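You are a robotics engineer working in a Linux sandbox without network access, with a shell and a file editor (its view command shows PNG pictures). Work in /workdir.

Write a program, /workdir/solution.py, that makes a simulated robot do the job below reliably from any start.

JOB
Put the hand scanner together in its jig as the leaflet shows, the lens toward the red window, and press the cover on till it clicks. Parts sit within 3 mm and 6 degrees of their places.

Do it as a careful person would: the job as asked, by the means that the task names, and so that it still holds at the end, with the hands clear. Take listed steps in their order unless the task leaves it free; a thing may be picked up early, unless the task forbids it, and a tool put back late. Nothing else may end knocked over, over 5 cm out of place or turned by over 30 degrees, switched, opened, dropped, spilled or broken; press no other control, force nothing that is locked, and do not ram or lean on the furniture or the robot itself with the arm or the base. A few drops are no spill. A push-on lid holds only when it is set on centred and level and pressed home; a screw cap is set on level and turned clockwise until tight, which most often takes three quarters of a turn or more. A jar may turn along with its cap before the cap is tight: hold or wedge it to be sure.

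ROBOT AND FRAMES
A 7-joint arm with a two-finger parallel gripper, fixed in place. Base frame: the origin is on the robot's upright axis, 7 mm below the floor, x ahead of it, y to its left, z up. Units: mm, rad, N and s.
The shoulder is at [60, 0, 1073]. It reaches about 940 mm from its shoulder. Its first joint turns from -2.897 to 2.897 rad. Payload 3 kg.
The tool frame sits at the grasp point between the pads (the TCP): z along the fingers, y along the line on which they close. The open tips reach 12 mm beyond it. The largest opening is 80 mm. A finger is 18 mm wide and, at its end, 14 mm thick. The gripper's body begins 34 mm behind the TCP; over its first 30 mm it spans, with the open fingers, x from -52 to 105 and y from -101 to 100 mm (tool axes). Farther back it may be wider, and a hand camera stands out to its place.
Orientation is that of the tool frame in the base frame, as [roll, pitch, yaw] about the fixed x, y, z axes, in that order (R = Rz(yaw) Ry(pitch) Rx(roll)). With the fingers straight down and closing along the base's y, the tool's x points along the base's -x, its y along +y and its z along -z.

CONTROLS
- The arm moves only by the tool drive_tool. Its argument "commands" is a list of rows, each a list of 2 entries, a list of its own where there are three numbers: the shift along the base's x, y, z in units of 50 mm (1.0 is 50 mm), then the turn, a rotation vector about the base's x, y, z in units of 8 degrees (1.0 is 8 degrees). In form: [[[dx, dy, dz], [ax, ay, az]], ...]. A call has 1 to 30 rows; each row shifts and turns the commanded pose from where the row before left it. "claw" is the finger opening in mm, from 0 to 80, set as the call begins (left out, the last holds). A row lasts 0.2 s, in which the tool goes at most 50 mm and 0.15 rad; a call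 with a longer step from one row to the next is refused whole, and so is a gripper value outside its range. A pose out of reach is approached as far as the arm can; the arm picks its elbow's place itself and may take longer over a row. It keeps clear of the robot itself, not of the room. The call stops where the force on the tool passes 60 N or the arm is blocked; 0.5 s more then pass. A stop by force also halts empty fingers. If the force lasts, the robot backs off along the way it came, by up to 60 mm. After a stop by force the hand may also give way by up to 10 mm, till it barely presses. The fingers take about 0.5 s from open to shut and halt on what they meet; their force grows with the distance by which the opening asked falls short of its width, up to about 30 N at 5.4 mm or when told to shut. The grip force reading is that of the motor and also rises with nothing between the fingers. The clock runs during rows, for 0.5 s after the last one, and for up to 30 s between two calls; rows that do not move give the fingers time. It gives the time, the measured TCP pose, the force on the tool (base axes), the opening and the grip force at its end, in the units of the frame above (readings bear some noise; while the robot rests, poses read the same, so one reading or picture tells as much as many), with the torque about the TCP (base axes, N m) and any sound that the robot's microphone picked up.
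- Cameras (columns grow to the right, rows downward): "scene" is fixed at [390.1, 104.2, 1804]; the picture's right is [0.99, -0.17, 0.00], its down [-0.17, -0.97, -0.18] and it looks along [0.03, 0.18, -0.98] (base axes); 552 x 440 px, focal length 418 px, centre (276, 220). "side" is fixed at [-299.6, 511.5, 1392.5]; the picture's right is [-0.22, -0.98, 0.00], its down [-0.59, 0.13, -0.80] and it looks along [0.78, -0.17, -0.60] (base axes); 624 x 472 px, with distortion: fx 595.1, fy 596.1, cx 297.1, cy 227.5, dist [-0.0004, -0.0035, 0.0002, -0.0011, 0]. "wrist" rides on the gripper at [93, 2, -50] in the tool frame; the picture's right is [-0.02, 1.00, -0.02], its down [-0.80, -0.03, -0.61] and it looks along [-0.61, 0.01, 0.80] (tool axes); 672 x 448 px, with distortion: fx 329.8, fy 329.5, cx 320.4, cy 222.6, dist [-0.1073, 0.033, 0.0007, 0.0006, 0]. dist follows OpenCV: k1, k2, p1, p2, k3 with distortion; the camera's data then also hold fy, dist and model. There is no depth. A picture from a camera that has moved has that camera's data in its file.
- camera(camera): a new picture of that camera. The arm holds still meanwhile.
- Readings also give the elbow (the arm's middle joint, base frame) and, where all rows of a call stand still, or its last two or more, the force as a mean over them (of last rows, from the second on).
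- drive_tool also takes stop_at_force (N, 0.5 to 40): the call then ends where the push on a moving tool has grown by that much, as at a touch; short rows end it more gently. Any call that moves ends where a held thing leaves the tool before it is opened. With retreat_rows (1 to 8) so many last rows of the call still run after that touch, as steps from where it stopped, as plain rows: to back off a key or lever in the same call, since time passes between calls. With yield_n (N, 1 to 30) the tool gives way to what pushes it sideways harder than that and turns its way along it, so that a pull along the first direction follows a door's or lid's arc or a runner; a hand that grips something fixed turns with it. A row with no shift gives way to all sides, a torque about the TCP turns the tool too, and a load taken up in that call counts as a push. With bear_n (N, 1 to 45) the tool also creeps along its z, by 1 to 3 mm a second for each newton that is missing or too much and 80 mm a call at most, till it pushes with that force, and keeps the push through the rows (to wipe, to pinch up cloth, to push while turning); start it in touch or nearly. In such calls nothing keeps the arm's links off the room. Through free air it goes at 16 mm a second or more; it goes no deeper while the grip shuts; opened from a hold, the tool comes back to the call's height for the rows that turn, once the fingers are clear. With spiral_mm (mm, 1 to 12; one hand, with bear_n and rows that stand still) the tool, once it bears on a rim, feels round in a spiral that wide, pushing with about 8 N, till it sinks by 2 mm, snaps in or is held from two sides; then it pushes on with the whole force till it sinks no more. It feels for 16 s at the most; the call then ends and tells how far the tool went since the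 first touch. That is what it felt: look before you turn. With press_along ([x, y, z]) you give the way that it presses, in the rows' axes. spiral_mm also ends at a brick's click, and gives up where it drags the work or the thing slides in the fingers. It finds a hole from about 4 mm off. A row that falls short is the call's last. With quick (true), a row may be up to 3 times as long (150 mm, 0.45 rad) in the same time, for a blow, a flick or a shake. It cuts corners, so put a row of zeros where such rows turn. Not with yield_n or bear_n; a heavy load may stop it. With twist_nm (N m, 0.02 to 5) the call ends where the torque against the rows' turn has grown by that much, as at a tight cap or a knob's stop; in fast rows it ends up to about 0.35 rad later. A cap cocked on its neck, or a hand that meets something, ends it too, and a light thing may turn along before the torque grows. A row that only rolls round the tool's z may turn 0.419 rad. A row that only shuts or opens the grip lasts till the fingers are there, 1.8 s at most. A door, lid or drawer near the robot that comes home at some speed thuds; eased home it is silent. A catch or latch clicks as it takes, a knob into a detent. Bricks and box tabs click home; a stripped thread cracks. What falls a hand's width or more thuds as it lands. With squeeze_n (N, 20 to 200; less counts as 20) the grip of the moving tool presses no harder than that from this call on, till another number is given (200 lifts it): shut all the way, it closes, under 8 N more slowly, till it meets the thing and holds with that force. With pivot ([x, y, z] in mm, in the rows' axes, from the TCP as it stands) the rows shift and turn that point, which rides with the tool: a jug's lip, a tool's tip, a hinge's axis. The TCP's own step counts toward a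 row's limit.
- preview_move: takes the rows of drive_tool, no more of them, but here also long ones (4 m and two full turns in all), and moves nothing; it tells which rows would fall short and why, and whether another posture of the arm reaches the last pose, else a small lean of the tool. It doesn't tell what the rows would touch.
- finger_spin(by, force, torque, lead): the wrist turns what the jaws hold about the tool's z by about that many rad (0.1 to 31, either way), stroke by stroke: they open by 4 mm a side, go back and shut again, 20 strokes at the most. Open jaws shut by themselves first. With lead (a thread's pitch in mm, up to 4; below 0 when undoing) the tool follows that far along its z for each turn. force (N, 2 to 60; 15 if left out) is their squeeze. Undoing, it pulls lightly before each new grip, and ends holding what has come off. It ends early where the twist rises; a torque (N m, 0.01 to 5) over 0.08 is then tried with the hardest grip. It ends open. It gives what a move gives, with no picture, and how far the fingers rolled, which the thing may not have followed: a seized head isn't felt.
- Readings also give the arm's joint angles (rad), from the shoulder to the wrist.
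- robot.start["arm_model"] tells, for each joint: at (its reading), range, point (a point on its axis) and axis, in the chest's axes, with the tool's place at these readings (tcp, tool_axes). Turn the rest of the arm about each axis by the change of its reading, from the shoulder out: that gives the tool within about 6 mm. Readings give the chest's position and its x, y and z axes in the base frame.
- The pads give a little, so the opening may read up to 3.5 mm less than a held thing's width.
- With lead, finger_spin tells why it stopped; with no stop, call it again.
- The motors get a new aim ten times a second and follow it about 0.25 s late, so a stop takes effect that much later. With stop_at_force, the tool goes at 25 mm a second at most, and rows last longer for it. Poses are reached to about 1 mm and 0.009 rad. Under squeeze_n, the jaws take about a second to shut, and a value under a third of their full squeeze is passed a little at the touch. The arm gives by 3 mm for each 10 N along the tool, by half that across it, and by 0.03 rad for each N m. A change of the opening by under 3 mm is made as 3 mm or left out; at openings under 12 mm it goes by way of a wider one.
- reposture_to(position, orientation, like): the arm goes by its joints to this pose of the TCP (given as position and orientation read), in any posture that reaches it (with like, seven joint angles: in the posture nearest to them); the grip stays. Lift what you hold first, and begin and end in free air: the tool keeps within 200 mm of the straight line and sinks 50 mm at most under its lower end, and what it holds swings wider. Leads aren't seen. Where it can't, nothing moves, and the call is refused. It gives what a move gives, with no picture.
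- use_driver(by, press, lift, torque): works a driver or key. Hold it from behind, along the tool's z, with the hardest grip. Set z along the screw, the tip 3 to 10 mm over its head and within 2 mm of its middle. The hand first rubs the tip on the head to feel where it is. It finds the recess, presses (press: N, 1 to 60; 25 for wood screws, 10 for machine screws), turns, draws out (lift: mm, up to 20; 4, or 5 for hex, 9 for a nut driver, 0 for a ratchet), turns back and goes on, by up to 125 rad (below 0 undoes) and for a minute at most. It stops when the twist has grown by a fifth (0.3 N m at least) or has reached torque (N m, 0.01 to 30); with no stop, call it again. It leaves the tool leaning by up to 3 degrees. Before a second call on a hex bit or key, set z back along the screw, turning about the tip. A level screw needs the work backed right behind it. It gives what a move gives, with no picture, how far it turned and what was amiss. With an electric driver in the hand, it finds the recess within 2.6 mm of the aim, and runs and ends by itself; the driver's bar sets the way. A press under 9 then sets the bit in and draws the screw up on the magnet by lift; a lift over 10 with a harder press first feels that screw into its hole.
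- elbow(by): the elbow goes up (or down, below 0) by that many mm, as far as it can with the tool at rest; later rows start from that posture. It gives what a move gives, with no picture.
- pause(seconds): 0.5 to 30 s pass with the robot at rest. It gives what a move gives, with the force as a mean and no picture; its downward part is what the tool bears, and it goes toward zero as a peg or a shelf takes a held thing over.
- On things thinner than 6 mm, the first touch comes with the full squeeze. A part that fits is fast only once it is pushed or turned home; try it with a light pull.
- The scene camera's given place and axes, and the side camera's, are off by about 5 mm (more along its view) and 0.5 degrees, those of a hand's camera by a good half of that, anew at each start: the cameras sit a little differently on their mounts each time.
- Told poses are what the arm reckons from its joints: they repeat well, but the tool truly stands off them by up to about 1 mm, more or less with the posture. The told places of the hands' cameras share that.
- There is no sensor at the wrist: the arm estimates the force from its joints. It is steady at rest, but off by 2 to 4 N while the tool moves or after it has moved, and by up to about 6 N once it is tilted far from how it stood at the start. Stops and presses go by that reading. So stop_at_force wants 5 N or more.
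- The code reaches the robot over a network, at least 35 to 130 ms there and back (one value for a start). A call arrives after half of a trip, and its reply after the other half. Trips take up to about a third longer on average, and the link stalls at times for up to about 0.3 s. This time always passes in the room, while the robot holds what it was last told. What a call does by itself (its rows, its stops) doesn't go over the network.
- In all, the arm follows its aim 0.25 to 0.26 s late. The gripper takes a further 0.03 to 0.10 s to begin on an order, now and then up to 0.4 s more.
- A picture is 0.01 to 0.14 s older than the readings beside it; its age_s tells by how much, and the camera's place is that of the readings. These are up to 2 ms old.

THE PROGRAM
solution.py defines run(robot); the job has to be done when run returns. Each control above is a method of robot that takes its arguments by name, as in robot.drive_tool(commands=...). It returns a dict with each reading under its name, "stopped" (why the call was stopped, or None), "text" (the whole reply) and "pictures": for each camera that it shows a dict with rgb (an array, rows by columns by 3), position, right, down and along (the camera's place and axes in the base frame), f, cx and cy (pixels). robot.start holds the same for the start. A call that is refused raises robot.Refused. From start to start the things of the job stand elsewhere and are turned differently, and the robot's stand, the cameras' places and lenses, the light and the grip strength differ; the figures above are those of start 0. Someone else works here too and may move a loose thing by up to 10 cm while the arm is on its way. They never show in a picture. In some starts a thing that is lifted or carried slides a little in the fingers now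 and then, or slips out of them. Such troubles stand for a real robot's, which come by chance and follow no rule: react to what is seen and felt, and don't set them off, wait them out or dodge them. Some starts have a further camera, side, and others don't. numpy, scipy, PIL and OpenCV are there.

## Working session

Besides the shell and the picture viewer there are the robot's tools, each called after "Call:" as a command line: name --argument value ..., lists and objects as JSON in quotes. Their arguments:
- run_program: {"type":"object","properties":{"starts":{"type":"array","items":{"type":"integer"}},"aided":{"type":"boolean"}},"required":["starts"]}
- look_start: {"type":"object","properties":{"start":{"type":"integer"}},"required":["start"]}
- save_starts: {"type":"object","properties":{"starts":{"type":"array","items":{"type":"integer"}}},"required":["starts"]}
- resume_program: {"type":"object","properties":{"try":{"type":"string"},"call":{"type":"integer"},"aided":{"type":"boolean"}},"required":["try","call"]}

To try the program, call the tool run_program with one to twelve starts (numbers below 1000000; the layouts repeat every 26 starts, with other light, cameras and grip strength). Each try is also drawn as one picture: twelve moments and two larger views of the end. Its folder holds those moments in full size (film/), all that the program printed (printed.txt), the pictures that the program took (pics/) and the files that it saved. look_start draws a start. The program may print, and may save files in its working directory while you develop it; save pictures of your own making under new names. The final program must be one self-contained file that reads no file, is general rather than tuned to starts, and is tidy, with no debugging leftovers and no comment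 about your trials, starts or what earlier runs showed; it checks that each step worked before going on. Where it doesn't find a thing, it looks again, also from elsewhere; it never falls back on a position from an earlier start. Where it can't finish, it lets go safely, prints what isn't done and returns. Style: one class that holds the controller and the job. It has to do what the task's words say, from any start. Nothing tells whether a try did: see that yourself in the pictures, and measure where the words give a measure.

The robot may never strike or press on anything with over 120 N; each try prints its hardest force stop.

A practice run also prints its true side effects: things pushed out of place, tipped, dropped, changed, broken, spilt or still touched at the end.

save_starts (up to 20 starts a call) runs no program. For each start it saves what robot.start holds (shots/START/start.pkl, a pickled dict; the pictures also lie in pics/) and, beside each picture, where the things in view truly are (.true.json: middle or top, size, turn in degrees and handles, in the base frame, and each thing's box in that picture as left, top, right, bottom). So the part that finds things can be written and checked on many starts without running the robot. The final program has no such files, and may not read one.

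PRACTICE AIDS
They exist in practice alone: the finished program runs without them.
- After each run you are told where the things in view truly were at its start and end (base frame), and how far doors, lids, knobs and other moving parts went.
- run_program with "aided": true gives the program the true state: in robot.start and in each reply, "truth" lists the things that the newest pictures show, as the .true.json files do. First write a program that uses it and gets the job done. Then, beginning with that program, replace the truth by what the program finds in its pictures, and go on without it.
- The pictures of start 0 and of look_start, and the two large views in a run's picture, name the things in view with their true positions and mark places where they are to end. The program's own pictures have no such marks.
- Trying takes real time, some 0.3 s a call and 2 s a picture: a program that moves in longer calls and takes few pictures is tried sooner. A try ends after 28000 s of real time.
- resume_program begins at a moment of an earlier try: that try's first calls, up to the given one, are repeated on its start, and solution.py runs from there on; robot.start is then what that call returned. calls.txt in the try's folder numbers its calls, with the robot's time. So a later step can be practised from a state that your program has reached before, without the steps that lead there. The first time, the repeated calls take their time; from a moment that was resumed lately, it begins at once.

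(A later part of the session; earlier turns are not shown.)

```bash
cd /workdir; sed -n 1,460p src/f_job.py
```

```text
# ----------------------------------------------------------------------------------- the job

class Assembler:
    """Drives the arm and does the job. A step that did not work raises RuntimeError."""

    def __init__(self, robot):
        start = robot.start
        self.robot, self.arm, self.chest = robot, start['arm_model'], twist(start['chest position'])
        self.shoulder = carry(self.chest, self.arm['point'][0])
        self.errors, self.pressed, self.clicked = np.zeros(13), set(), False
        self.note(start)
        self.aim = self.told
        self.bracket = inverse(self.told) @ make_view(start['pictures']['wrist']).told
        self.jig = self.size = self.bench = self.white = self.held = None
        self.shapes, self.grips, self.fixtures, self.poses = {}, {}, {}, {}
        self.lost, self.failed, self.tries = {}, [], dict.fromkeys(ORDER, 0)

    # ------------------------------------------------------------------------------- moving

    def listen(self, reply):
        self.clicked |= any(sound in str(reply.get('heard')) for sound in ('snap', 'click'))
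        return reply

    def note(self, reply):
        self.reply = self.listen(reply)
        self.axes = joint_axes(self.arm, self.chest, reply['joint angles'])
        self.told = twist(reply['position'], Rotation.from_euler('xyz', reply['orientation']).as_rotvec())

    @property
    def tool(self):
        return arm_error(self.axes, self.errors) @ self.told

    @property
    def force(self):
        return np.linalg.norm(self.reply['contact_force'])

    def posture(self, tool):
        """A tool pose as position, lean and heading, the heading counted as the last joint can turn."""
        lean = unit(np.cross((0, 0, -1), tool[:3, 2])) * tilt_of(tool @ DOWN)
        easy = math.atan2(*(tool[:3, 3] - self.shoulder)[1::-1]) - np.mean(self.arm['range'][6])
        return np.r_[tool[:3, 3], lean[:2], easy + wrap(yaw_of(twist(turn=-lean) @ tool @ DOWN) - easy)]

    @staticmethod
    def steps(start, end, stride):
        """Tool poses from one posture to another, a row apart."""
        count = math.ceil(max(np.linalg.norm((end - start)[:3]), 320 * np.linalg.norm((end - start)[3:])) / stride)
        return [twist(p[:3], (*p[3:5], 0)) @ planar(yaw=p[5]) @ DOWN for p in np.linspace(start, end, count + 1)[1:]]

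    def follow(self, aims, settle=0, **options):
        """Commands these told poses row by row. Gives why the arm stopped early, if it did."""
        aims, stopped = [self.aim, *aims], ''
        aims += aims[-1:] * max(settle, len(aims) < 2)
        while len(aims) > 1 and not stopped:
            part, aims = aims[:31], aims[30:]
            rows = [[((b - a)[:3, 3] / 50).tolist(), (turn_between(a, b) / math.radians(8)).tolist()]
                    for a, b in zip(part, part[1:])]
            self.note(self.robot.drive_tool(commands=rows, **options))
            self.aim, stopped = part[-1], self.reply['stopped'] or 'out of reach' * ('out of reach' in self.reply['text'])
            if stopped:
                way = unit((part[-1] - part[0])[:3, 3])
                self.aim = nudged(part[0], way * (way @ (self.told - part[0])[:3, 3]))
            distance, angle = gap(self.aim, self.told)
            if 'measured' in stopped or (distance > 3 or angle > 0.02) and (stopped or self.force < 6):
                self.aim = self.told
            if self.held and ('left the tool' in stopped or self.reply['grip_width'] < 0.7):
                before = part[max(0, np.argmin([gap(aim, self.told)[0] for aim in part]) - 2)]
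                name, self.lost[self.held.name], self.held = self.held.name, before @ self.held.pose, None
                raise RuntimeError(f'the {name} slipped out of the fingers')
        return stopped

    def shift(self, by, stride=30, **options):
        return self.follow(self.steps(self.posture(self.aim), self.posture(nudged(self.aim, by)), stride), **options)

    def move(self, goal, stride=30, **options):
        told = self.told @ inverse(self.tool) @ goal
        return self.follow(self.steps(self.posture(self.aim), self.posture(told), stride), **options)

    def centre(self, goal, carried=UPRIGHT):
        """Brings a pose that the tool carries slowly to a goal, and trims what it is off sideways."""
        self.move(goal @ inverse(carried), 8, settle=2)
        for _ in range(3):
            miss = (goal - self.tool @ carried)[:3, 3]
            if np.abs(miss[:2]).max() > 0.6:
                self.shift(np.round(miss) * (1, 1, 0), settle=1)

    def sink(self, depth, force):
        """Goes down slowly till the push has grown by a force, at most by depth, and eases off."""
        stopped = self.shift((0, 0, -depth), 2 if force < 10 else max(1, depth / 29), stop_at_force=force)
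        if (self.told - self.aim)[2, 3] > 1.5:
            self.shift((0, 0, (self.told - self.aim)[2, 3]), 5)
        return stopped

    def touch(self, point):
        """Sets the shut fingertips down on a point. Gives whether they met something."""
        self.travel(planar(*point, yaw_of(self.jig) + PI / 2) @ planar(z=TIP + 15) @ DOWN, claw=0)
        return self.sink(27, 6)

    def set_claw(self, opening):
        return self.follow([], 3, claw=float(np.clip(opening, 0, 80)))

    def wrist(self, tool):
        """The wrist's pose when the arm lies in one plane with the tool: x outward, z as the tool's."""
        x, y, _ = carry(inverse(tool), self.shoulder)
        return tool @ planar(z=-207, yaw=math.atan2(-y, -x)) @ planar(x=-88)

    def strain(self, tool):
        """What it costs the arm to hold this pose; infinite beyond its reach."""
        wrist = self.wrist(tool)
        arm = wrist[:3, 3] - self.shoulder
        stretch = math.hypot(*arm)
        if not 230 < stretch < 710:
            return math.inf
        bend = (math.atan2(arm @ wrist[:3, 0], arm @ wrist[:3, 2]) - FOREARM_KINK
                - math.acos((FOREARM ** 2 + stretch ** 2 - UPPER_ARM ** 2) / (2 * FOREARM * stretch)))
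        roll = math.atan2(wrist[:3, 0] @ tool[:3, 1], -wrist[:3, 0] @ tool[:3, 0])
        elbow_up = (wrist[0, 1] * arm[1] - wrist[1, 1] * arm[0]) / math.hypot(*arm[:2])
        (least, _), (low, high) = self.arm['range'][5:]
        spare = min(bend - least, (high - low) / 2 - abs(wrap(roll - (low + high) / 2)))
        if spare < 0.08 or elbow_up < 0.3:
            return math.inf
        return max(0, stretch - 690) / 10 + 8 * max(0, 0.3 - spare) + 2 * (1 - elbow_up)

    def things(self, *left_out):
        """The shapes and poses of all that is known to stand about."""
        known = {**self.fixtures, **{name: (self.shapes[name], pose) for name, pose in self.poses.items()}}
        return [thing for name, thing in known.items() if name not in left_out]

    @staticmethod
    def fingers(tool, opening, shape=FINGER):
        return [(shape, tool @ planar(yaw=side) @ planar(y=opening / 2)) for side in (0, PI)]

    def limbs(self, tool):
        return [(HAND, tool), (WRIST, self.wrist(tool))]

    def room_at(self, tool, opening):
        """The least distance of the hand and its load from anything else."""
        moving, things = [*self.limbs(tool), *self.fingers(tool, opening)], self.things('left', 'right')
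        if self.held:
            moving.append((self.shapes[self.held.name], tool @ self.held.pose))
        return min((clearance(a, b) for a in moving for b in things), default=15)

    def route(self, corners, opening, ends, reach):
        """Tool poses along the lines between some postures, each lifted as little as leaves room and,
        if asked, is within reach. Less room will do near ends that have less. None if there is no way."""
        def fits(tool, margin=0):
            room = min(10 if self.held else 14, *(room + 0.3 * math.dist(tool[:2, 3], end[:2, 3]) for end, room in ends))
            return self.room_at(tool, opening) >= room - margin and (margin or not reach or self.strain(tool) < math.inf)

        line, heights = [tool for a, b in zip(corners, corners[1:]) for tool in self.steps(a, b, 10)], []
        for tool in line:
            heights.append(next((tool[2, 3] + lift for lift in range(0, 200, 6) if fits(raised(tool, lift))), None))
            if heights[-1] is None:
                return None
        way = [corners[0], *map(self.posture, line)]
        apart = np.abs(np.arange(len(way))[:, None] - np.arange(len(way)))
        heights = np.add(heights, min(SAG, math.dist(corners[0][:2], corners[-1][:2]) / 3) if self.held else 0)
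        lifts = (np.r_[corners[0][2], heights] - 10 * np.maximum(apart - 2, 0)).max(1) - np.array(way)[:, 2]
        way = [way[0], *(way + np.outer(lifts, np.eye(6)[2])), way[-1]]
        route = [tool for a, b in zip(way, way[1:]) for tool in self.steps(a, b, 15)]
        return route if all(fits(tool, 2) for tool in route) else None

    def travel(self, goal, **options):
        """Goes to a pose by the plainest and lowest way that keeps clear of everything."""
        start, end = self.posture(self.tool), self.posture(goal)
        opening = options.get('claw', self.reply['grip_width'])
        if opening > self.reply['grip_width'] + 3 and self.room_at(self.tool, opening) < 3:
            self.travel(goal)
            self.set_claw(opening)
            return
        ends = [(self.tool, self.room_at(self.tool, opening) - 1), (goal, max(self.room_at(goal, opening), 0) - 1)]
        for reach, lean, front in itertools.product((True, False), (1, 0.4), (math.inf, -20, -90)):
            corners = [start, start.copy(), end.copy(), end]
            for corner in corners[1:3]:
                corner[2] = min(start[2], end[2]) if self.held else corner[2]
                corner[:3] -= self.jig[:3, 1] * max(0, carry(inverse(self.jig), corner[:3])[1] - front)
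                corner[3:5] *= lean
            route = self.route(corners, opening, ends, reach)
            if route is not None:
                if not reach: self.say('tight route')  # DEV
                break
        else:
            raise RuntimeError('there is no clear way for the hand')
        back = self.told @ inverse(self.tool)
        stopped = self.follow([back @ tool for tool in route[::-2 if self.held else -3][::-1]], 2, **options)
        distance, angle = gap(self.tool, goal)
        if distance > 8 or angle > 0.06:
            raise RuntimeError(f'the arm did not get where it was sent ({stopped})')

    def rise(self):
        """Goes straight up till the hand and its load are clear."""
        heights = (h for h in range(12, 60, 3) if self.room_at(raised(self.tool, h), self.reply['grip_width']) > 10)
        return self.shift((0, 0, next(heights, 60)), 5, settle=2)

    # ------------------------------------------------------------------------------ looking

    def snap(self):
        view = make_view(self.listen(self.robot.camera(camera='wrist'))['pictures']['wrist'])
        self.told = view.told @ inverse(self.bracket)
        view.axes, view.tool = self.axes, self.tool
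        view.screens = self.fingers(self.tool, self.reply['grip_width'], FINGER_VEIL)
        return self.develop(view)

    def develop(self, view):
        """Gives a view its true pose, its colours, and the mask of where loose parts may show."""
        view.pose = camera_pose(view, self.errors)
        if self.bench is not None:
            view.tones = cv2.cvtColor(np.float32(view.image / self.white), cv2.COLOR_RGB2HSV)
            rows, columns = (np.arange(1.5, count, 4) for count in view.image.shape[:2])
            spots = on_level(view, lattice(rows, columns)[:, ::-1], self.jig[2, 3] + 12)
            places = carry(inverse(self.jig), spots)[:, :2]
            free = ((places > self.bench[0] - (150, 20)) & (places < self.bench[1] + (150, 40))).all(1)
            for shape, pose in (*view.screens, self.fixtures['leaflet'], self.fixtures['jig']):
                free &= ~hidden_by(shape, pose, view.pose[:3, 3], spots)
            view.open = cv2.resize(np.uint8(free.reshape(len(rows), -1)), view.image.shape[1::-1]) > 0
        return view

    def look_at(self, point, distance, heading=0.0, tilt=0.65):
        """A picture of a point, looking so far from straight down and turned so far from the jig's y."""
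        pitch = math.atan2(-self.bracket[0, 2], self.bracket[2, 2])
        for steeper, turn in itertools.product((0, 0.2, -0.2, 0.4), (0, 0.4, -0.4, 0.8, -0.8)):
            tool = planar(yaw=yaw_of(self.jig) + PI / 2 + heading + turn) @ twist(turn=(0, pitch - tilt - steeper, 0)) @ DOWN
            tool = nudged(tool, point - carry(tool @ self.bracket, (0, 0, distance)))
            if self.strain(tool) < math.inf and self.room_at(tool, 80) > 10:
                self.travel(tool, claw=80)
                break
        return self.snap()

    def find_jig(self):
        """Roughly, in the fixed cameras' pictures or else by looking round with the hand."""
        def glances():
            yield [make_view(picture) for picture in self.robot.start['pictures'].values()]
            first = math.atan2(*(self.tool[:3, 3] - self.shoulder)[1::-1])
            for azimuth in np.clip(first + np.array([0, 0.6, -0.6, 1.2, -1.2, 1.8, -1.8]), -2.7, 2.7):
                self.move(planar(*self.shoulder, azimuth) @ planar(x=420) @ DOWN, settle=2)
                yield [self.snap()]

        for views in glances():
            guess = max((guess_jig(view, BENCH_HEIGHT) for view in views), key=lambda guess: guess.score)
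            if guess.score > 3.8:
                self.jig = guess.pose
                self.move(self.jig @ planar(0, -150, 330, PI / 2) @ DOWN, settle=2)
                guess = guess_jig(self.snap(), BENCH_HEIGHT)
                if guess.score > 3.8:
                    self.jig = guess.pose
                    return
        raise RuntimeError('the jig is nowhere to be seen')

    def survey(self):
        """Measures the jig, the robot's own errors and the surroundings, and looks for the parts."""
        self.find_jig()
        zoom = self.robot.start['pictures']['wrist']['f'] / 335
        wide = [self.look_at(carry(self.jig, (x, 0, 0)), 360 * zoom, tilt=0.7) for x in (-330, -165, 330, 165, 0)]
        close = [self.look_at(carry(self.jig, (0, -10, 8)), distance * zoom, heading, tilt)
                 for heading, tilt, distance in ((0, 0.25, 250), (0, 0.95, 235), (-1.3, 0.65, 220),
                                                 (1.3, 0.65, 220), (2.6, 0.65, 220))]
        guesses = [guess_jig(view, BENCH_HEIGHT) for view in wide[-1:] + close]
        guesses = [guess for guess in guesses if guess.score > 3.8]
        if len(guesses) < 3:
            raise RuntimeError('the jig does not show in enough pictures')
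        self.jig, self.size, self.errors, match = calibrate(wide + close, *rough_calibration(guesses))
        self.say('calibrated', match, self.size, self.errors[:3], self.jig[2, 3])  # DEV
        if match < 0.45:
            raise RuntimeError('the pictures of the jig do not agree')
        self.shapes = make_shapes(self.size)
        self.grips = {name: make_grips(name, self.size) for name in ORDER}
        plate = level(lattice(range(-70, 70, 5), range(-90, 90, 5)), PLATE_TOP)
        self.white = median_colour(wide[-1], carry(self.jig, self.size * plate))
        self.bench = (left, _), (right, back) = find_bench(wide[0], wide[-1], wide[2], self.jig, self.size)
        self.fixtures = {'jig': (self.shapes['jig'], self.jig),
                         'leaflet': find_leaflet(wide, self.jig, self.size, self.bench, self.white),
                         'bench': (box((-900, -500, -60), (900, 500, 0), 200), self.jig),
                         'wall': (box((-900, back, 0), (900, back + 300, 900), 200), self.jig),
                         'left': (box((-900, -500, 0), (left - 20, back, CLUTTER), 100), self.jig),
                         'right': (box((right + 20, -500, 0), (900, back, CLUTTER), 100), self.jig)}
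        tray, match = find_tray(wide, self.shapes['tray'], self.jig, self.bench)
        if match > 0.35:
            self.fixtures['tray'] = (self.shapes['tray'], tray)
        self.take_stock([self.develop(view) for view in wide + close[-3:]])
        self.search(*ORDER)
        self.feel_height(wide + close)

    def feel_height(self, views):
        """Touches the jig's plate where it is bare, and corrects all that was measured in the views."""
        spots = carry(self.jig, self.size * lattice(range(40, -50, -20), range(-40, 30, 20), [PLATE_TOP]))
        spot = max(spots, key=lambda spot: self.room_at(planar(*spot, yaw_of(self.jig) + PI / 2) @ planar(z=28) @ DOWN, 0))
        touched = self.touch(spot) and abs(self.tool[2, 3] - TIP - spot[2]) < 6
        touches = [(self.axes, carry(self.told, (0, 0, TIP + 0.5)))]
        self.say('touched', touched, self.tool[2, 3] - TIP - 0.5 - spot[2])  # DEV
        self.shift((0, 0, 80))
        if touched:
            jig, _, self.errors, match = calibrate(views, self.jig, self.size, self.errors, touches)
            self.say('calibrated', match, _ - self.size, self.errors[:3], jig[2, 3], (jig - self.jig)[:3, 3])  # DEV
            self.jig, change = jig, jig @ inverse(self.jig)
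            self.poses = {name: change @ pose for name, pose in self.poses.items()}
            self.fixtures = {name: (shape, change @ pose) for name, (shape, pose) in self.fixtures.items()}
        self.surveyed()  # DEV

    def floor(self, point):
        """The height of the bare surface under a point."""
        for name in ('jig', 'tray'):
            if name in self.fixtures:
                shape, pose = self.fixtures[name]
                if (np.abs(carry(inverse(pose), point))[:2] < shape.half[:2]).all():
                    return pose[2, 3] + shape.blocks[0][:, 2].max()
        return self.jig[2, 3]

    def screens(self, name):
        return self.things(name, 'bench', 'wall', 'left', 'right')

    def forget(self, name):
        self.lost[name] = self.poses.pop(name)

    def take_stock(self, views):
        """Gives up the loose parts that these views show to be gone, and looks for all missing ones."""
        for name, pose in list(self.poses.items()):
            shape, screens = self.shapes[name], self.screens(name)
            shares = [(paint_match(view, shape, pose, screens), view) for view in views]
            clear = [view for share, view in shares if share is not None]
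            if clear: self.say('still', name, [share for share, _ in shares if share is not None], fit_pose(clear, shape, pose, LYING, screens)[1])  # DEV
            if (clear and (name == 'shell' or not self.seated(name)) and max(share or 0 for share, _ in shares) < 0.75
                    and fit_pose(clear, shape, pose, LYING, screens)[1] < 0.35):
                self.say('GONE', name)  # DEV
                self.forget(name)
        for name in ('shell', 'cover', *SMALL):
            if name not in self.poses:
                self.find(name, views)

    def find(self, name, views):
        """Takes the likeliest pose that the views give for a part, if it is likely enough. Places off
        the bench or far from where it was lost count for less."""
        def rated(match, pose):
            middle = carry(pose, shape.middle)
            place = carry(inverse(self.jig), middle)[:2]
            astray = math.dist(place, np.clip(place, *self.bench))
            astray += 0 if last is None else max(0, math.dist(middle, carry(last, shape.middle)) - 130)
            return match - min(astray / 250, 0.15) - (match > 0.5 and spill(views, shape, pose)), pose

        shape, screens, last, found = self.shapes[name], self.screens(name), self.lost.get(name), []
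        finders = [find_part(views, shape, self.seats(name)[0], self.floor, screens, by_colour)
                   for by_colour in (True, False)[:1 + (name == 'module')]]
        if last is not None and len(views) > 2:
            finders.append(find_askew(views, shape, last, self.jig[2, 3], screens))
        for finder in finders:
            found += [rated(*place) for place in finder]
            match, pose = max(found, key=lambda place: place[0])
            self.say('found', name, match, finders.index(finder), self.off(name, pose), math.degrees(tilt_of(pose)))  # DEV
            if match > 0.8:
                break
        if match > 0.55:
            if name == 'window' and last is not None:
                pose = toppled_from(shape, pose, last)
            self.poses[name] = label_up(views, shape, pose) if name == 'battery' else pose
            self.show(views[-1], name, pose)  # DEV
            self.lost.pop(name, None)

    def search(self, *wanted):
        """Looks where parts were lost, and all over the bench till the wanted ones are found."""
        def look_round(spot, distance, headings, tilt=0.6):
            return [self.look_at(np.r_[spot[:2], self.jig[2, 3] + 15], distance, heading, tilt) for heading in headings]

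        for name, last in list(self.lost.items()):
            views = []
            for how in ((250, (-1.2, 1.2, 0)), (220, (0.6, 2.4, -0.6), 0.3)):
                if name in self.lost:
                    views += look_round(carry(last, self.shapes[name].middle), *how)
                    self.take_stock(views)
        for x, y in ((0, 0), (-200, -50), (-360, -50), (-330, 150), (200, -50), (360, -50), (330, 150)):
            if not self.poses.keys() >= set(wanted):
                self.take_stock(look_round(carry(self.jig, (x, y, 0)), 280, (-0.7, 0.7)))

    def refit(self, name, views, slack=LEANING, fresh=1):
        """Follows a part from where it was into the last so many views, unless it is out of their
        sight, and sharpens its pose with all."""
        shape, screens, fits = self.shapes[name], self.screens(name), []
        starts = [self.poses[name]]
        if sum(edges.weight.sum() for edges in edges_in(views[-fresh:], shape, starts[0], screens)) < shape.radius:
            self.say('out of sight', name)  # DEV
            return
        slotted = name == 'window' and gap(starts[0], self.seats(name)[0])[0] < 8
        if slotted:
            starts = [self.seats(name)[0] @ twist(turn=(0, lean, 0)) for lean in np.linspace(-0.27, 0.27, 7)]
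        for pose in starts:
            pose = best_nudge(views[-fresh:], shape, pose, flat_nudges(3, 3 / shape.radius), screens)
            pose = fit_pose(views, shape, pose, slack if len(views) > 1 else LYING, screens)[0]
            match = fit_pose(views[-fresh:], shape, pose, LYING, screens, spreads=(0.8,))[1]
            fits.append((match + 0.3 * paint_share(views, shape, pose, screens), match, pose))
        _, match, pose = max(fits, key=lambda fit: fit[0])
        self.say('refit', name, match, paint_match(views[-1], shape, pose, screens), (pose - self.poses[name])[:3, 3], math.degrees(tilt_of(pose)), 'spill', spill(views, shape, pose))  # DEV
        self.show(views[-1], name, pose)  # DEV
        self.fits = fits  # DEV
        if match - spill(views, shape, pose) < 0.42:
            self.forget(name)
            raise RuntimeError(f'the {name} is not where it was')
        self.poses[name] = self.in_slot(pose) if slotted else pose

    def in_slot(self, pose):
        """The window's pose as it follows from its top edge, for its foot doesn't show in the slot."""
        seat, height = self.seats('window')[0], 2 * self.shapes['window'].middle[2]
        top = carry(inverse(seat) @ pose, (0, 0, height))
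        lean = (top[0] - np.clip(top[0], -2 * self.size, 2 * self.size)) / (height - self.size * SEATS['window'][4])
        return seat @ planar(*top, yaw_of(inverse(seat) @ pose)) @ twist(turn=(0, lean, 0)) @ planar(z=-height)

    def fit_held(self, view, before):
        """The held part's pose and match, as found from one guess."""
        name, tool = self.held.name, view.tool
        shape, screens = self.shapes[name], self.screens(name)
        sight = unit(carry(before, shape.middle) - view.pose[:3, 3])
        pad = tool[:3, 1]
        edge_on = name == 'window' and abs(pad @ before[:3, 0]) > 0.7
        ways = np.array([np.r_[pad, 0, 0, 0], np.r_[0, 0, 1, 0, 0, 0], np.r_[np.cross(pad, (before - tool)[:3, 3]), pad]])
        turns = [0] if edge_on else np.linspace(-4, 4, 17) / shape.radius
        pose = best_nudge([view], shape, before, lattice(np.linspace(-2, 2, 9), np.linspace(-7, 7, 29), turns) @ ways, screens)
        if name == 'board':
            turned = [turned_about(before, shape.blocks[1].mean(0), (0, 0, yaw)) for yaw in np.linspace(-0.45, 0.45, 13)]
            pose = max([pose, *turned], key=lambda pose: fit_pose([view], shape, pose, LEANING, screens)[1])
        if edge_on:
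            slack = np.diag(np.square([0.15, 0.15, 2, 0.003, 0.003, 0.003]))
            slack[:3, :3] += 4 * np.outer(pad, pad)
            slack[3:, 3:] += 0.01 ** 2 * (np.eye(3) - np.outer(pad, pad))
        else:
            slack = np.diag(np.square([3, 3, 3, 0.03, 0.03, 0.03]))
            if gap(pose, before)[0] < 1.5 and np.allclose(before, tool @ self.held.pose):
                slack[:3, :3] -= (9 - 0.3 ** 2) * np.outer(sight, sight)
        return fit_pose([view], shape, pose, slack, screens)

    def refit_held(self, view):
        """Measures how the held part lies in the fingers. Where it matches less well than it did, it
        may have slid or swung between them."""
        held, fits = self.held, []
        if held.rough:
            return
        for swing, slide in itertools.product((0, 6, -6, 12, -12, 18, -18), (0, 12)):
            guess = view.tool @ twist(turn=(0, swing / self.shapes[held.name].radius, 0)) @ held.pose
            pose, match = self.fit_held(view, raised(guess, -slide))
            fits.append((match - 0.05 * bool(fits), match, pose))
            if fits[-1][0] > 0.88 * (held.match or 0.65):
                break
        _, match, pose = max(fits, key=lambda fit: fit[0])
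        self.say('held', held.name, match, len(fits), (inverse(view.tool) @ pose - held.pose)[:3, 3], np.degrees(turn_between(held.pose, inverse(view.tool) @ pose)))  # DEV
        self.show(view, held.name, pose)  # DEV
        if match < max(0.33 + 0.07 * (held.name in SMALL), 0.6 * held.match):
            held.rough = True
            raise RuntimeError(f'the {held.name} does not lie in the fingers as it should')
        held.pose, held.match = inverse(view.tool) @ pose, held.match or match

    # ----------------------------------------------------------------------------- planning

    def seats(self, name):
        """The poses in which a part is home: two if it is the same either way round."""
        x, y, z, yaw, _ = SEATS[name]
        seat = self.jig if name == 'shell' else self.poses['shell'] if self.seated('shell') else self.seats('shell')[0]
        seat = seat @ planar(*self.size * np.array([x, y, z]), yaw)
        return [seat, seat @ planar(yaw=PI)] if name in ('window', 'battery') else [seat]

    def seated(self, name, above=0.0):
        """Whether a part is in its seat, or up to so far above it."""
        if name not in self.poses:
            return False
```

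```bash
cd /workdir; sed -n 460,820p src/f_job.py; cat dev/tail.py
```

```text
            return False
        middle, pose = self.shapes[name].middle, self.poses[name]
        seat = min(self.seats(name), key=lambda seat: gap(seat, pose)[1])
        miss = carry(pose, middle) - carry(seat, middle)
        miss[2] -= np.clip(miss[2], 0, above)
        return np.linalg.norm(miss) < 2.5 and gap(seat, pose)[1] < math.radians((5 if name in SMALL else 1.5) + above / 3)

    def crowding(self, tool, openings, things):
        """The cost of bringing the hand to a pose among these things, and the best of the openings."""
        room = math.inf
        for limb, thing in itertools.product(self.limbs(tool), things):
            room = min(room, clearance(limb, thing, 10))
            if room < 1:
                return math.inf, None
        solid = [thing for thing in things if all(thing is not self.fixtures[side] for side in ('left', 'right'))]
        best = (math.inf, None)
        for rank, opening in enumerate(openings):
            least = min(clearance(finger, thing, 3) for finger in self.fingers(tool, opening) for thing in solid)
            if least < 0.6:
                break
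            best = min(best, (0.7 * (3 - least) ** 2 + 0.7 * (len(openings) - 1 - rank) ** 2, opening))
        return best[0] + (10 - room) / 5, best[1]

    def closes_freely(self, name, grip, tool):
        """Whether the fingers meet nothing else as they push a part into line."""
        swept = [finger for opening in np.arange(grip.width + 2, grip.span, 12) for finger in self.fingers(tool, opening)]
        swept.append((self.shapes[name], raised(tool @ inverse(grip.hold), 3)))
        return all(clearance(a, b, 3) > 0.5 for a in swept for b in self.things(name, 'left', 'right'))

    def transfers(self, name, grips, start, goal, count=1, bare=False):
        """The best plans for taking a part from pose to pose; with bare, only the bench counts at the goal."""
        def ease(grip, lean):
            take = start @ grip.approach
            failures = sum(distance < 15 and angle < 0.3 for distance, angle in (gap(take, tool) for tool in self.failed))
            return grip.cost + 4 * lean @ lean + 3 * failures + self.strain(take) + (0 if bare else self.strain(goal @ grip.hold))

        shape, things, plans = self.shapes[name], self.things(name), []
        drops = np.arange(self.size * SEATS[name][4] - 1.5, 0, -1) if name == 'window' and not bare else [0]
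        leans = np.arccos(np.clip([-grip.hold[:3, 2] for grip in grips] @ np.c_[start[2, :3], goal[2, :3]], -1, 1))
        costs = [(ease(grip, lean), grip) for grip, lean in zip(grips, leans) if max(lean) < 1.25]
        for cost, grip in sorted(costs, key=lambda pair: pair[0]):
            if cost >= (plans[count - 1].cost if len(plans) >= count else 40):
                break
            take = start @ grip.approach
            if min(clearance(finger, (shape, start)) for finger in self.fingers(take, grip.span + 4)) < 0.6:
                continue
            taking, opening = self.crowding(take, np.minimum(grip.span + np.array([6, 11, 18]), 80), things)
            if taking == math.inf or grip.rough and not self.closes_freely(name, grip, take):
                continue
            for drop in drops:
                putting = self.crowding(raised(goal, drop) @ grip.hold, [max(grip.width + 5, 12)],
                                        [self.fixtures['bench']] if bare else things)[0]
                if putting == math.inf:
                    break
                plans.append(Record(cost=cost + taking + putting + drop / 4, grip=grip, opening=opening,
                                    start=start, goal=goal, drop=drop))
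            plans.sort(key=lambda plan: plan.cost)
        return plans[:count]

    def plan_home(self, name, start):
        """The best plan for taking a part straight to its seat."""
        return cheapest(plan for seat in self.seats(name) for plan in self.transfers(name, self.grips[name], start, seat))

    def free_spots(self, name, pose):
        """Level places for a part with the most room about them, those near a pose first."""
        crowd = [(self.shapes['shell'], self.seats('shell')[0]), *self.screens(name)]
        taken = KDTree(np.vstack([carry(pose, shape.points)[::2, :2] for shape, pose in crowd]))
        places = lattice(np.arange(-330, 331, 15), np.arange(self.bench[0, 1] + 55, 60, 15), [0])
        spots = carry(self.jig, places)
        free = np.minimum(taken.query(spots[:, :2])[0], places[:, 1] - self.bench[0, 1])
        score = (np.minimum(free, self.shapes[name].radius + 35) - np.linalg.norm(spots - pose[:3, 3], axis=1) / 40
                 - np.maximum(np.linalg.norm((spots - self.shoulder)[:, :2], axis=1) - 700, 0))
        chosen = []
        for spot in spots[np.argsort(-score)]:
            if len(chosen) < 8 and all(math.dist(spot, other) > 28 for other in chosen):
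                chosen.append(spot)
        return chosen

    def plan_place(self, name, rest, plans, onward):
        """The best of the plans, with a goal in the open where the part rests in the given way.
        onward tells what it costs to go on from a goal."""
        def cost_at(goal, plan):
            tool = goal @ plan.grip.hold
            cost = plan.cost + self.strain(tool)
            return cost + (cost < math.inf and self.crowding(tool, [min(plan.grip.width + 8, 80)], things)[0])

        shape, things, best = self.shapes[name], self.things(name), NO_PLAN
        crowd = [(self.shapes['shell'], self.seats('shell')[0]), *self.screens(name)]
        for spot in self.free_spots(name, plans[0].start) if plans else ():
            for yaw in yaw_of(self.jig) + SEATS[name][3] - yaw_of(rest) + np.arange(12) * PI / 6:
                goal, after = (standing(shape, way, *spot[:2], self.floor(spot), yaw) for way in (plans[0].goal, rest))
                if min(clearance((shape, raised(after, 3)), thing) for thing in crowd) > 2.5:
                    plan = cheapest(Record(**{**vars(plan), 'cost': cost_at(goal, plan), 'goal': goal}) for plan in plans)
                    if plan.cost < best.cost:
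                        plan.cost += onward(after)
                    best = cheapest([best, plan])
            if best is not NO_PLAN:
                break
        return best

    def plan_aside(self, name):
        """A plan for setting a part down in the open: upright if that can be, else half way to upright,
        else as it lies."""
        def turnings(start, rest, count=1):
            goal = standing(shape, short_of(shape, rest, start), *self.jig[:3, 3], 0)
            return self.transfers(name, self.grips[name], start, goal, count, True)

        def onward(rests):
            return lambda goal: (self.plan_home(name, goal) if tilt_of(goal) < 0.5 else
                                 cheapest(plan for rest in rests for plan in turnings(goal, rest))).cost

        def stages():
            yield UPRIGHT, turnings(start, UPRIGHT, 25), onward([])
            halves = [(rest, turnings(start, rest, 25), onward([UPRIGHT])) for rest in HALF_WAY[name] if tilt_of(start) > 0.5]
            yield from sorted(halves, key=lambda stage: cheapest(stage[1]).cost)
            rest = max(RESTS[name] + HALF_WAY[name], key=lambda rest: rest[2, :3] @ start[2, :3])
            grips, goal = rough_grips(shape, self.grips[name], start), standing(shape, rest, *self.jig[:3, 3], 0)
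            yield rest, self.transfers(name, grips, start, goal, 25, True), onward([UPRIGHT, *HALF_WAY[name]])

        shape, start = self.shapes[name], self.poses[name]
        for stage in stages():
            plan = self.plan_place(name, *stage)
            if plan is not NO_PLAN:
                return plan
        self.forget(name)
        raise RuntimeError(f'there is no way to take the {name} as it lies')

    def in_the_way(self, name):
        """The loose parts that lie where this one has to go."""
        return [other for other in self.poses if other != name and not self.seated(other) and any(
            clearance((self.shapes[name], raised(self.seats(name)[0], height)), (self.shapes[other], self.poses[other])) < 4
            for height in (0, 20))]

    # ----------------------------------------------------------------------------- handling

    def pick(self, name, plan):
        """Looks at the part on the way down to it, grips it and lifts it."""
        grip, views = plan.grip, []
        if name == 'window':
            facing = wrap(2 * (yaw_of(inverse(self.jig) @ self.poses[name]) - PI / 2)) / 2
            views.append(self.look_at(self.poses[name][:3, 3], 210, facing / 2, 0.75))
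            self.refit(name, views)
        for height in (110, 50):
            above = raised(self.poses[name] @ grip.approach, height)
            self.travel(above, claw=80 if self.room_at(above, 80) > 5 else float(plan.opening))
            views.append(self.snap())
            self.refit(name, views)
        known = dict(self.poses)
        self.take_stock(views[-2:])
        if any(self.poses.get(other) is not known.get(other) for other in ORDER):
            raise RuntimeError(f'something near the {name} has been moved')
        tool = self.poses[name] @ grip.approach
        self.move(raised(tool, 30), claw=float(plan.opening), settle=2)
        if self.move(tool, 5, stop_at_force=6, settle=2):
            self.failed.append(tool)
            raise RuntimeError(f'the hand met something on its way to the {name}')
        if grip.shallow and not self.sink(7, 6):
            raise RuntimeError(f'the fingers did not get down beside the {name}')
        self.refit(name, [*views, self.snap()])
        blocked = self.set_claw(0)
        self.say('grip', self.reply['grip_width'], grip.width, self.reply['gripper_force'], self.reply['contact_force'])  # DEV
        if blocked or not max(1, grip.width - 4.5) < self.reply['grip_width'] < grip.span + 2.5:
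            self.failed.append(tool)
            self.set_claw(plan.opening)
            self.forget(name)
            raise RuntimeError(f'the fingers did not close on the {name}')
        pose = inverse(self.tool) @ self.poses.pop(name)
        self.held = Record(name=name, pose=inverse(grip.hold) if grip.rough else pose, rough=grip.rough, match=0.0,
                           width=max(grip.width, self.reply['grip_width']))
        if self.rise():
            raise RuntimeError(f'the {name} did not come up')
        self.refit_held(self.snap())

    def let_go(self):
        """Opens just enough and goes straight up."""
        self.set_claw(max(self.held.width + 5, 12))
        held, self.held = self.held, None
        self.poses[held.name] = self.tool @ held.pose
        self.rise()
        if held.rough:
            self.forget(held.name)

    def lower(self, goal, depth, beyond=6):
        """Takes the held part gently down onto a pose, trimming its course till it is within depth
        of it. Gives how far above that pose it came to rest."""
        self.centre(raised(goal, depth + 3), self.held.pose)
        self.say('aimed', (inverse(goal) @ self.tool @ self.held.pose)[:3, 3], np.degrees(turn_between(goal, self.tool @ self.held.pose)))  # DEV
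        self.sink(self.height_over(goal) + beyond, 6)
        self.say('lowered', (inverse(goal) @ self.tool @ self.held.pose)[:3, 3], bool(self.reply['stopped']), self.reply['contact_force'])  # DEV
        return self.height_over(goal)

    def height_over(self, goal):
        return (self.tool @ self.held.pose - goal)[2, 3]

    def set_aside(self, name):
        plan = self.plan_aside(name)
        self.say('aside', name, plan.cost, (inverse(self.jig) @ plan.goal)[:3, 3], plan.grip.width, plan.grip.rough, math.degrees(tilt_of(self.poses[name] @ plan.grip.hold @ DOWN)), math.degrees(tilt_of(plan.goal)))  # DEV
        self.pick(name, plan)
        self.travel(raised(plan.goal, 12) @ inverse(self.held.pose))
        self.refit_held(self.snap())
        self.lower(plan.goal, 0)
        self.held.rough = True
        self.let_go()
        self.search(name)

    def insert(self, name, plan):
        """Takes the held part to its seat, lets it in and looks whether it sits."""
        depth, views = self.size * SEATS[name][4], []
        way = np.argmin([gap(seat, plan.goal)[1] for seat in self.seats(name)])
        for height in (depth + 27, depth + 9):
            self.travel(raised(self.seats(name)[way], height) @ inverse(self.held.pose))
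            views.append(self.snap())
            self.refit_held(views[-1])
            views[-1].screens.append((self.shapes[name], self.tool @ self.held.pose))
            if name != 'shell':
                self.refit('shell', views, SITTING)
        for miss in ((0, 0), (0.7, 0), (-0.7, 0), (0, 0.7), (0, -0.7), (1.4, 0), (-1.4, 0)):
            goal = nudged(self.seats(name)[way], self.tool[:3, :2] @ miss + (0, 0, plan.drop))
            height = self.lower(goal, depth - plan.drop, 0 if plan.drop else 6)
            if not plan.drop and 1.5 < height < (depth + 1 if name == 'battery' else depth - 3):
                force = 32 if name == 'battery' and tilt_of(self.tool @ DOWN) < 0.1 else 16
                self.sink(height + force / 2 + 3, force)
                self.say('pushed', (inverse(goal) @ self.tool @ self.held.pose)[:3, 3], self.reply['contact_force'])  # DEV
            self.refit_held(self.snap())
            if self.height_over(goal) < (depth - 3 if name in PUSH_FITS else 2):
                break
        else:
            raise RuntimeError(f'the {name} does not go in')
        self.let_go()
        self.poses[name] = raised(self.poses[name], -plan.drop)
        self.inspect(name)

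    def inspect(self, name):
        point = carry(self.poses[name], self.shapes[name].middle)
        views = [self.look_at(point, 185 if name in SMALL else 215, heading, 0.6) for heading in (-0.5, 0.9)]
        self.refit(name, views, fresh=2)
        self.say('sits', name, [(inverse(seat) @ self.poses[name])[:3, 3] for seat in self.seats(name)[:1]], math.degrees(min(gap(seat, self.poses[name])[1] for seat in self.seats(name))), self.seated(name), self.off(name, self.poses[name]))  # DEV

    def right_window(self):
        """Pinches the window upright in its slot, by the corner that stands clear of the module."""
        seat = self.seats('window')[0]
        side = carry(inverse(seat) @ self.poses['module'], self.shapes['module'].corners)[:, 1].min()
        tabs = carry(inverse(seat) @ self.poses['shell'], self.shapes['shell'].corners)[:, 2].max()
        above = seat @ planar(0, side - 10.3, tabs + TIP + 20, PI / 2) @ DOWN
        self.travel(above, claw=32)
        self.centre(above)
        if self.sink(18, 6):
            raise RuntimeError('the hand met something beside the window')
        self.set_claw(0)
        self.say('pinched', self.reply['grip_width'], self.reply['contact_force'])  # DEV
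        self.set_claw(14)
        self.shift((0, 0, 25), 8)
        self.inspect('window')

    def press(self, name):
        """Pushes a part home with the fingertips, harder and harder, till it clicks or the push is firm."""
        for spot in PUSH_FITS[name]:
            if not self.touch(carry(self.poses[name], self.size * np.array(spot))):
                self.forget(name)
                raise RuntimeError(f'the {name} is not there to be pressed')
            for _ in range(20):
                if self.force < (15 if self.clicked else 50):
                    self.shift((0, 0, -2), 1, settle=1)
            self.say('pressed', self.tool[2, 3] - TIP - carry(self.seats(name)[0], self.size * np.array(spot))[2], self.reply['contact_force'], self.clicked)  # DEV
            self.shift((0, 0, 20 + (self.told - self.aim)[2, 3]), 8)
            if self.clicked:
                break
        self.pressed.add(name)
        self.inspect(name)

    # --------------------------------------------------------------------------- step by step

    def done(self, name):
        if name == 'cover':
            return name in self.pressed and self.clicked
        return self.seated(name) and (name not in PUSH_FITS or name in self.pressed)

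    def ready_for_cover(self):
        """Looks whether all parts still sit before the cover hides them."""
        middle = carry(self.jig, self.size * np.array([10, 30, 30]))
        views = [self.look_at(middle, 220, heading, tilt) for heading, tilt in ((-0.6, 0.5), (0.9, 0.5))]
        self.refit('shell', views, SITTING, 3)
        for name in SMALL:
            self.refit(name, views, fresh=3)
        return all(map(self.done, ORDER[:-1]))

    def advance(self, name):
        """Brings a part one step nearer to being done."""
        self.search(name)
        if name not in self.poses:
            self.tries[name] += 4
            raise RuntimeError(f'the {name} is nowhere to be seen')
        if name in PUSH_FITS and name not in self.pressed and self.seated(name, SEATS[name][4]):
            self.press(name)
            return
        if name == 'window' and gap(self.poses[name], self.seats(name)[0])[0] < 4:
            self.right_window()
            return
        if name == 'cover' and not self.seated(name, SEATS[name][4]) and not self.ready_for_cover():
            return
        self.pressed.discard(name)
        self.clicked = False
        for other in self.in_the_way(name)[:1]:
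            self.set_aside(other)
            return
        plan = self.plan_home(name, self.poses[name])
        if plan is NO_PLAN or name == 'cover' and self.seated(name, SEATS[name][4]):
            self.set_aside(name)
            return
        self.say('PLAN', name, plan.cost, plan.grip.width, plan.opening, plan.drop, plan.grip.hold[:3, 3], math.degrees(tilt_of(plan.grip.hold @ DOWN)), math.degrees(yaw_of(inverse(self.jig) @ plan.goal @ plan.grip.hold @ DOWN)))  # DEV
        self.pick(name, plan)
        self.insert(name, plan)

    def back_off(self):
        """Takes the hand up, and sets down in the open what it still holds."""
        if not self.held:
            self.shift((0, 0, max(0, self.jig[2, 3] + 100 - self.aim[2, 3])), 10)
            return
        self.rise()
        self.shift((0, 0, 10 * self.held.rough))
        pose, grip = self.tool @ self.held.pose, Record(hold=inverse(self.held.pose), width=self.held.width)
        plan = self.plan_place(self.held.name, pose, [Record(cost=0, grip=grip, start=pose, goal=pose)], lambda goal: gap(goal, pose)[1])
        if plan is not NO_PLAN:
            self.travel(raised(plan.goal, 25) @ grip.hold)
        self.put_down()

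    def put_down(self):
        """Sets down what the hand holds right where it is."""
        if self.held:
            self.sink(self.tool[2, 3] - self.jig[2, 3], 6)
            self.held.rough = True
            self.let_go()
            self.shift((0, 0, 40))

    def attempt(self, step, *arguments):
        """Runs a step. Gives whether it worked."""
        try:
            step(*arguments)
            return True
        except (RuntimeError, self.robot.Refused) as trouble:
            print(f'Trouble: {trouble}.')
            self.say('TROUBLE', trouble)  # DEV
            return False

    def work(self):
        if any(self.attempt(self.survey) for _ in range(3)):
            while not all(map(self.done, ORDER)) and max(self.tries.values()) < 16:
                name = next(name for name in ORDER if not self.done(name))
                self.tries[name] += 1
                if not self.attempt(self.advance, name) and not self.attempt(self.back_off):
                    self.attempt(self.put_down)
        missing = [name for name in ORDER if not self.done(name)]
        print(f'Not done: {", ".join(missing)} not in place.' if missing else
              'Done: the scanner is together.' if self.clicked else 'Not done: the cover did not click.')


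def run(robot):
    Assembler(robot).work()


import pickle, time, traceback, os
NAMES={'lower scanner shell':'shell','silver scan module':'module','blue battery pack':'battery','red scanner window':'window','green circuit board':'board','teal scanner trigger':'trigger','scanner cover':'cover','scanner leaflet':'leaflet'}
PLAIN=('time_s','position','orientation','contact_force','moment','grip_width','gripper_force','joint angles','elbow','joints allow','chest','mean force','stops so far')
def _f(x):
    if isinstance(x,(bool,np.bool_)): return str(x)
    if isinstance(x,(float,np.floating)): return f'{x:.2f}'
    if isinstance(x,(list,tuple,np.ndarray)): return '['+' '.join(f'{v:.1f}' if isinstance(v,(float,np.floating)) else _f(v) for v in x)+']'
    return str(x)
class Spy:
    def __init__(s,robot): s.r=robot; s.start=robot.start; s.Refused=robot.Refused; s.n=0; s.truth={}; s.calls=[]; s.out=open('say.txt','w'); s.see(robot.start)
    def see(s,o):
        for x in o.get('truth') or (): s.truth[NAMES.get(x['name'],x['name'])]=x
    def __getattr__(s,name):
        def call(**k):
            o=getattr(s.r,name)(**k); s.n+=1; s.see(o); s.calls.append((name,k,dict(o)))
            if name!='camera':
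                odd=[l for l in o['text'].split('\n') if l and not l.startswith(PLAIN) and 'changed by as much' not in l]
                if odd: print(s.n,'  !!',' / '.join(odd)[:220],file=s.out,flush=True)
            return o
        return call
class DevAssembler(Assembler):
    shown=[]
    def say(s,*a): print(s.robot.n,*map(_f,a),file=s.robot.out,flush=True)
    def off(s,name,pose):
        t=s.robot.truth.get(name)
        if not t: return [(inverse(s.jig)@pose)[:3,3],[math.degrees(yaw_of(inverse(s.jig)@pose)),math.degrees(tilt_of(pose))]]
        return ['true',carry(pose,s.shapes[name].middle)-t['centre'],math.degrees(wrap(yaw_of(pose)-math.radians(t['yaw']))),t['tilt']]
    first={}
    def surveyed(s):
        s.first=dict(s.poses)
        t=s.robot.truth.get('leaflet'); S,Q=s.fixtures['leaflet']
        if t:
            w,d,h=t['size']; P=planar(*t['centre'],math.radians(t['yaw']))@planar(0,-d/2,-h/2)
            s.say('leaflet err',(inverse(P)@Q)[:3,3],2*S.half[0]-w,math.degrees(yaw_of(inverse(P)@Q)))
        s.say('bench',s.bench.ravel(),'leaflet',(inverse(s.jig)@Q)[:2,3],2*S.half[0],'tray',(inverse(s.jig)@s.fixtures['tray'][1])[:2,3] if 'tray' in s.fixtures else None)
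        for n in s.poses: s.say('at',n,s.off(n,s.poses[n]))
    def show(s,view,name,pose):
        s.shown.append((view.n,name,pose,seen_edges(view,s.shapes[name],pose,s.screens(name)).pixels))
    def snap(s):
        v=super().snap(); v.n=s.robot.n; return v
    def insert(s,name,plan):
        if name in SAB:
            where=SAB.pop(name); rng=np.random.default_rng(int(s.size*1e5)+len(SAB)); P=s.tool@s.held.pose; S=s.shapes[name]
            for _ in range(300):
                if where=='bench':
                    spot=s.free_spots(name,P)[rng.integers(8)]; turn=np.r_[unit(rng.normal(size=2))*rng.uniform(.3,.9)*(name in SMALL and name!='window'),0]
                    G=standing(S,nudged(P,turn=turn),*spot[:2],spot[2]+(14 if name=='window' else 40),0)@(twist(turn=(0,.15,0)) if name=='window' else UPRIGHT)
                else:
                    spot=carry(plan.goal,S.middle)+np.r_[unit((P-plan.goal)[:2,3])*rng.uniform(8,70)+rng.normal(size=2)*8,0]
                    G=standing(S,plan.goal,*spot[:2],s.jig[2,3]+40*s.size+8,rng.normal()*.25)
                T=G@inverse(s.held.pose)
                if s.strain(T)<3 and s.room_at(T,s.held.width+14)>6: break
            s.travel(T); w=s.held.width; s.held=None; s.set_claw(w+14); s.lost[name]=G
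            raise RuntimeError(f'TEST drop of the {name} over the {where}')
        super().insert(name,plan)
SAB={}
RESUME=False
def PRE(a): pass
def run(robot):
    spy=Spy(robot); t=time.process_time()
    if RESUME:
        R=pickle.load(open('/workdir/dev/resume.pkl','rb')); spy.start=R.pop('start'); a=DevAssembler(spy); vars(a).update(R)
        a.note(spy.drive_tool(commands=[[[0,0,0],[0,0,0]]])); a.aim=a.told; a.survey=lambda:None
        a.shapes=make_shapes(a.size); a.grips={n:make_grips(n,a.size) for n in ORDER}
    else: a=DevAssembler(spy)
    a.shown=[]; PRE(a)
    try: a.work()
    except Exception: print(traceback.format_exc()[-400:]); a.say(traceback.format_exc())
    finally:
        a.say('cpu',time.process_time()-t)
        pickle.dump(dict(start=dict(spy.start),calls=spy.calls,shown=a.shown,jig=a.jig,size=a.size,errors=a.errors,poses=a.poses,white=a.white,fixtures=a.fixtures,bench=a.bench,first=a.first),open('log.pkl','wb'))
```

```bash
cd /workdir; ls runs | tail -30 | tr '\n' ' '; grep -h "sits trigger" runs/01[6-9]*/say.txt runs/02*/say.txt | cut -c1-140; grep -n "def raised" -A4 src/a_geom.py; grep -n "def nudged" -A6 src/a_geom.py; grep -n "def short_of" -A14 src/e_parts.py; grep -n "^SEATS" -A12 src/e_parts.py
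```

```text
017_start13 017_start14 017_start15 017_start16 017_start17 017_start18 018_start11 018_start19 018_start20 018_start21 018_start22 018_start23 018_start24 018_start25 018_start8 019_start11 019_start19 019_start20 019_start21 019_start22 019_start23 019_start25 019_start7 019_start8 020_start1 020_start2 021_start3 021_start4 022_start0 022_start4 301 sits trigger [[-0.1 -0.2 0.3]] 3.03 True [true [-1.0 1.0 0.4] -0.3 4]
234 sits trigger [[0.6 0.4 2.5]] 3.69 True [true [0.1 0.0 1.0] -1.9 8]
263 sits trigger [[0.3 -0.3 0.3]] 2.52 True [true [0.5 -0.5 0.8] -0.5 4]
217 sits trigger [[-0.3 0.4 0.1]] 2.88 True [true [-2.4 1.3 -0.9] 0.6 4]
203 sits trigger [[-0.2 0.3 -0.6]] 2.31 True [true [0.4 -0.8 -0.7] -0.0 4]
212 sits trigger [[-0.2 -0.2 -0.2]] 2.54 True [true [0.7 0.2 0.4] 0.0 4]
224 sits trigger [[-0.0 0.2 -0.1]] 2.61 True [true [0.6 -0.2 0.9] -0.4 4]
194 sits trigger [[-0.2 -0.2 -0.8]] 2.67 True [true [-0.9 -0.4 0.1] 0.6 4]
238 sits trigger [[-0.9 -0.1 0.9]] 3.88 True [true [0.4 -0.9 -0.4] 0.2 4]
250 sits trigger [[0.2 0.6 -0.7]] 2.76 True [true [-0.6 0.9 -0.1] 0.0 4]
228 sits trigger [[-0.7 -0.3 0.2]] 2.94 True [true [0.2 0.6 -0.1] -0.1 4]
264 sits trigger [[-0.2 -0.0 0.0]] 2.84 True [true [-0.5 0.0 0.8] 0.1 4]
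225 sits trigger [[0.0 0.1 -0.0]] 2.97 True [true [-0.4 0.3 0.1] 0.3 4]
218 sits trigger [[0.3 -0.9 -0.5]] 2.87 True [true [0.3 0.4 0.6] 0.7 4]
245 sits trigger [[-0.5 0.0 0.4]] 2.34 True [true [-0.0 0.8 1.1] -0.1 4]
358 sits trigger [[-0.5 0.4 0.0]] 2.18 True [true [-0.9 0.4 1.1] -0.0 4]
222 sits trigger [[0.7 0.3 0.2]] 2.08 True [true [-0.0 0.3 0.2] -0.8 4]
227 sits trigger [[-0.2 0.2 0.3]] 2.54 True [true [-0.5 0.1 -0.7] 0.1 4]
538 sits trigger [[0.0 0.4 0.3]] 2.52 True [true [-0.2 0.1 0.9] -0.6 4]
390 sits trigger [[-0.3 -0.0 0.1]] 3.54 True [true [-0.3 -0.2 0.4] 0.7 4]
367 sits trigger [[-0.2 -0.1 -0.3]] 2.38 True [true [-0.0 -1.1 -0.2] -0.5 4]
520 sits trigger [[0.0 -0.1 -0.4]] 2.32 True [true [0.9 -0.8 -0.2] -0.1 4]
61:def raised(pose, height):
62-    return planar(z=height) @ pose
63-
64-
65-def yaw_of(pose):
54:def nudged(pose, shift=(0, 0, 0), turn=(0, 0, 0)):
55-    """The pose shifted and turned about its own origin, both in the base's axes."""
56-    moved = twist(pose[:3, 3] + shift, turn)
57-    moved[:3, :3] = moved[:3, :3] @ pose[:3, :3]
58-    return moved
59-
60-
206:def short_of(shape, rest, start):
207-    """How far a part has to be turned toward a rest: squat ones tip over the last of the way."""
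208-    spare = math.acos(np.clip(rest[2, :3] @ start[2, :3], -1, 1)) - 1.2
209-    tips = 0 < spare < {'trigger': 0.45, 'board': 1.15}.get(shape.name, 0)
210-    return rest @ twist(turn=unit(np.cross(start[2, :3], rest[2, :3])) * spare * tips)
211-
212-
213-def right_way_round(views, shape, pose, others):
214-    """Tries the turns in which a part has much the same outline. Gives the best pose and its match."""
215-    rolls, spins = {'module': (4, 2), 'board': (1, 4)}.get(shape.name, (1, 1))
216-    poses = [turned_about(pose, shape.blocks[0].mean(0), (0, 2 * PI * roll / rolls, 0), (0, 0, 2 * PI * spin / spins))
217-             for roll in range(rolls) for spin in range(spins)]
218-    return max((fit_pose(views, shape, pose, LEANING, others, spreads=(2, 1.3, 1, 0.8)) for pose in poses),
219-               key=lambda fit: fit[1])
220-
314:SEATS = {'shell': (0, 0, PLATE_TOP, 0, 16), 'module': (27.7, 63.5, 3.0, 0, 12.5), 'window': (60.0, 63.5, 3.0, 0, 11.5),
315-         'board': (-19.6, 62.5, 21.6, 0, 8.5), 'battery': (-38.0, -44.5, 3.0, HANDLE_YAW, 12.5),
316-         'trigger': (-18.4, 17.1, 11.7, HANDLE_YAW, 14.5), 'cover': (0, 0, 25.8, 0, 7)}
317-# The parts that have to be pressed home, and the points on their tops to press.
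318-PUSH_FITS = {'battery': [(0, 0, 39.5)], 'cover': [(-15, 25, 24.8), (15, 63, 24.8), (-38, -44, 26.1)]}
319-TIP = 12.0
320-SAG = 10.0
321-BENCH_HEIGHT = 740.0
322-CLUTTER = 40.0
323-DOWN = np.diag([-1.0, 1.0, -1.0, 1.0])
324-NO_PLAN = Record(cost=math.inf)
325-
326-
```

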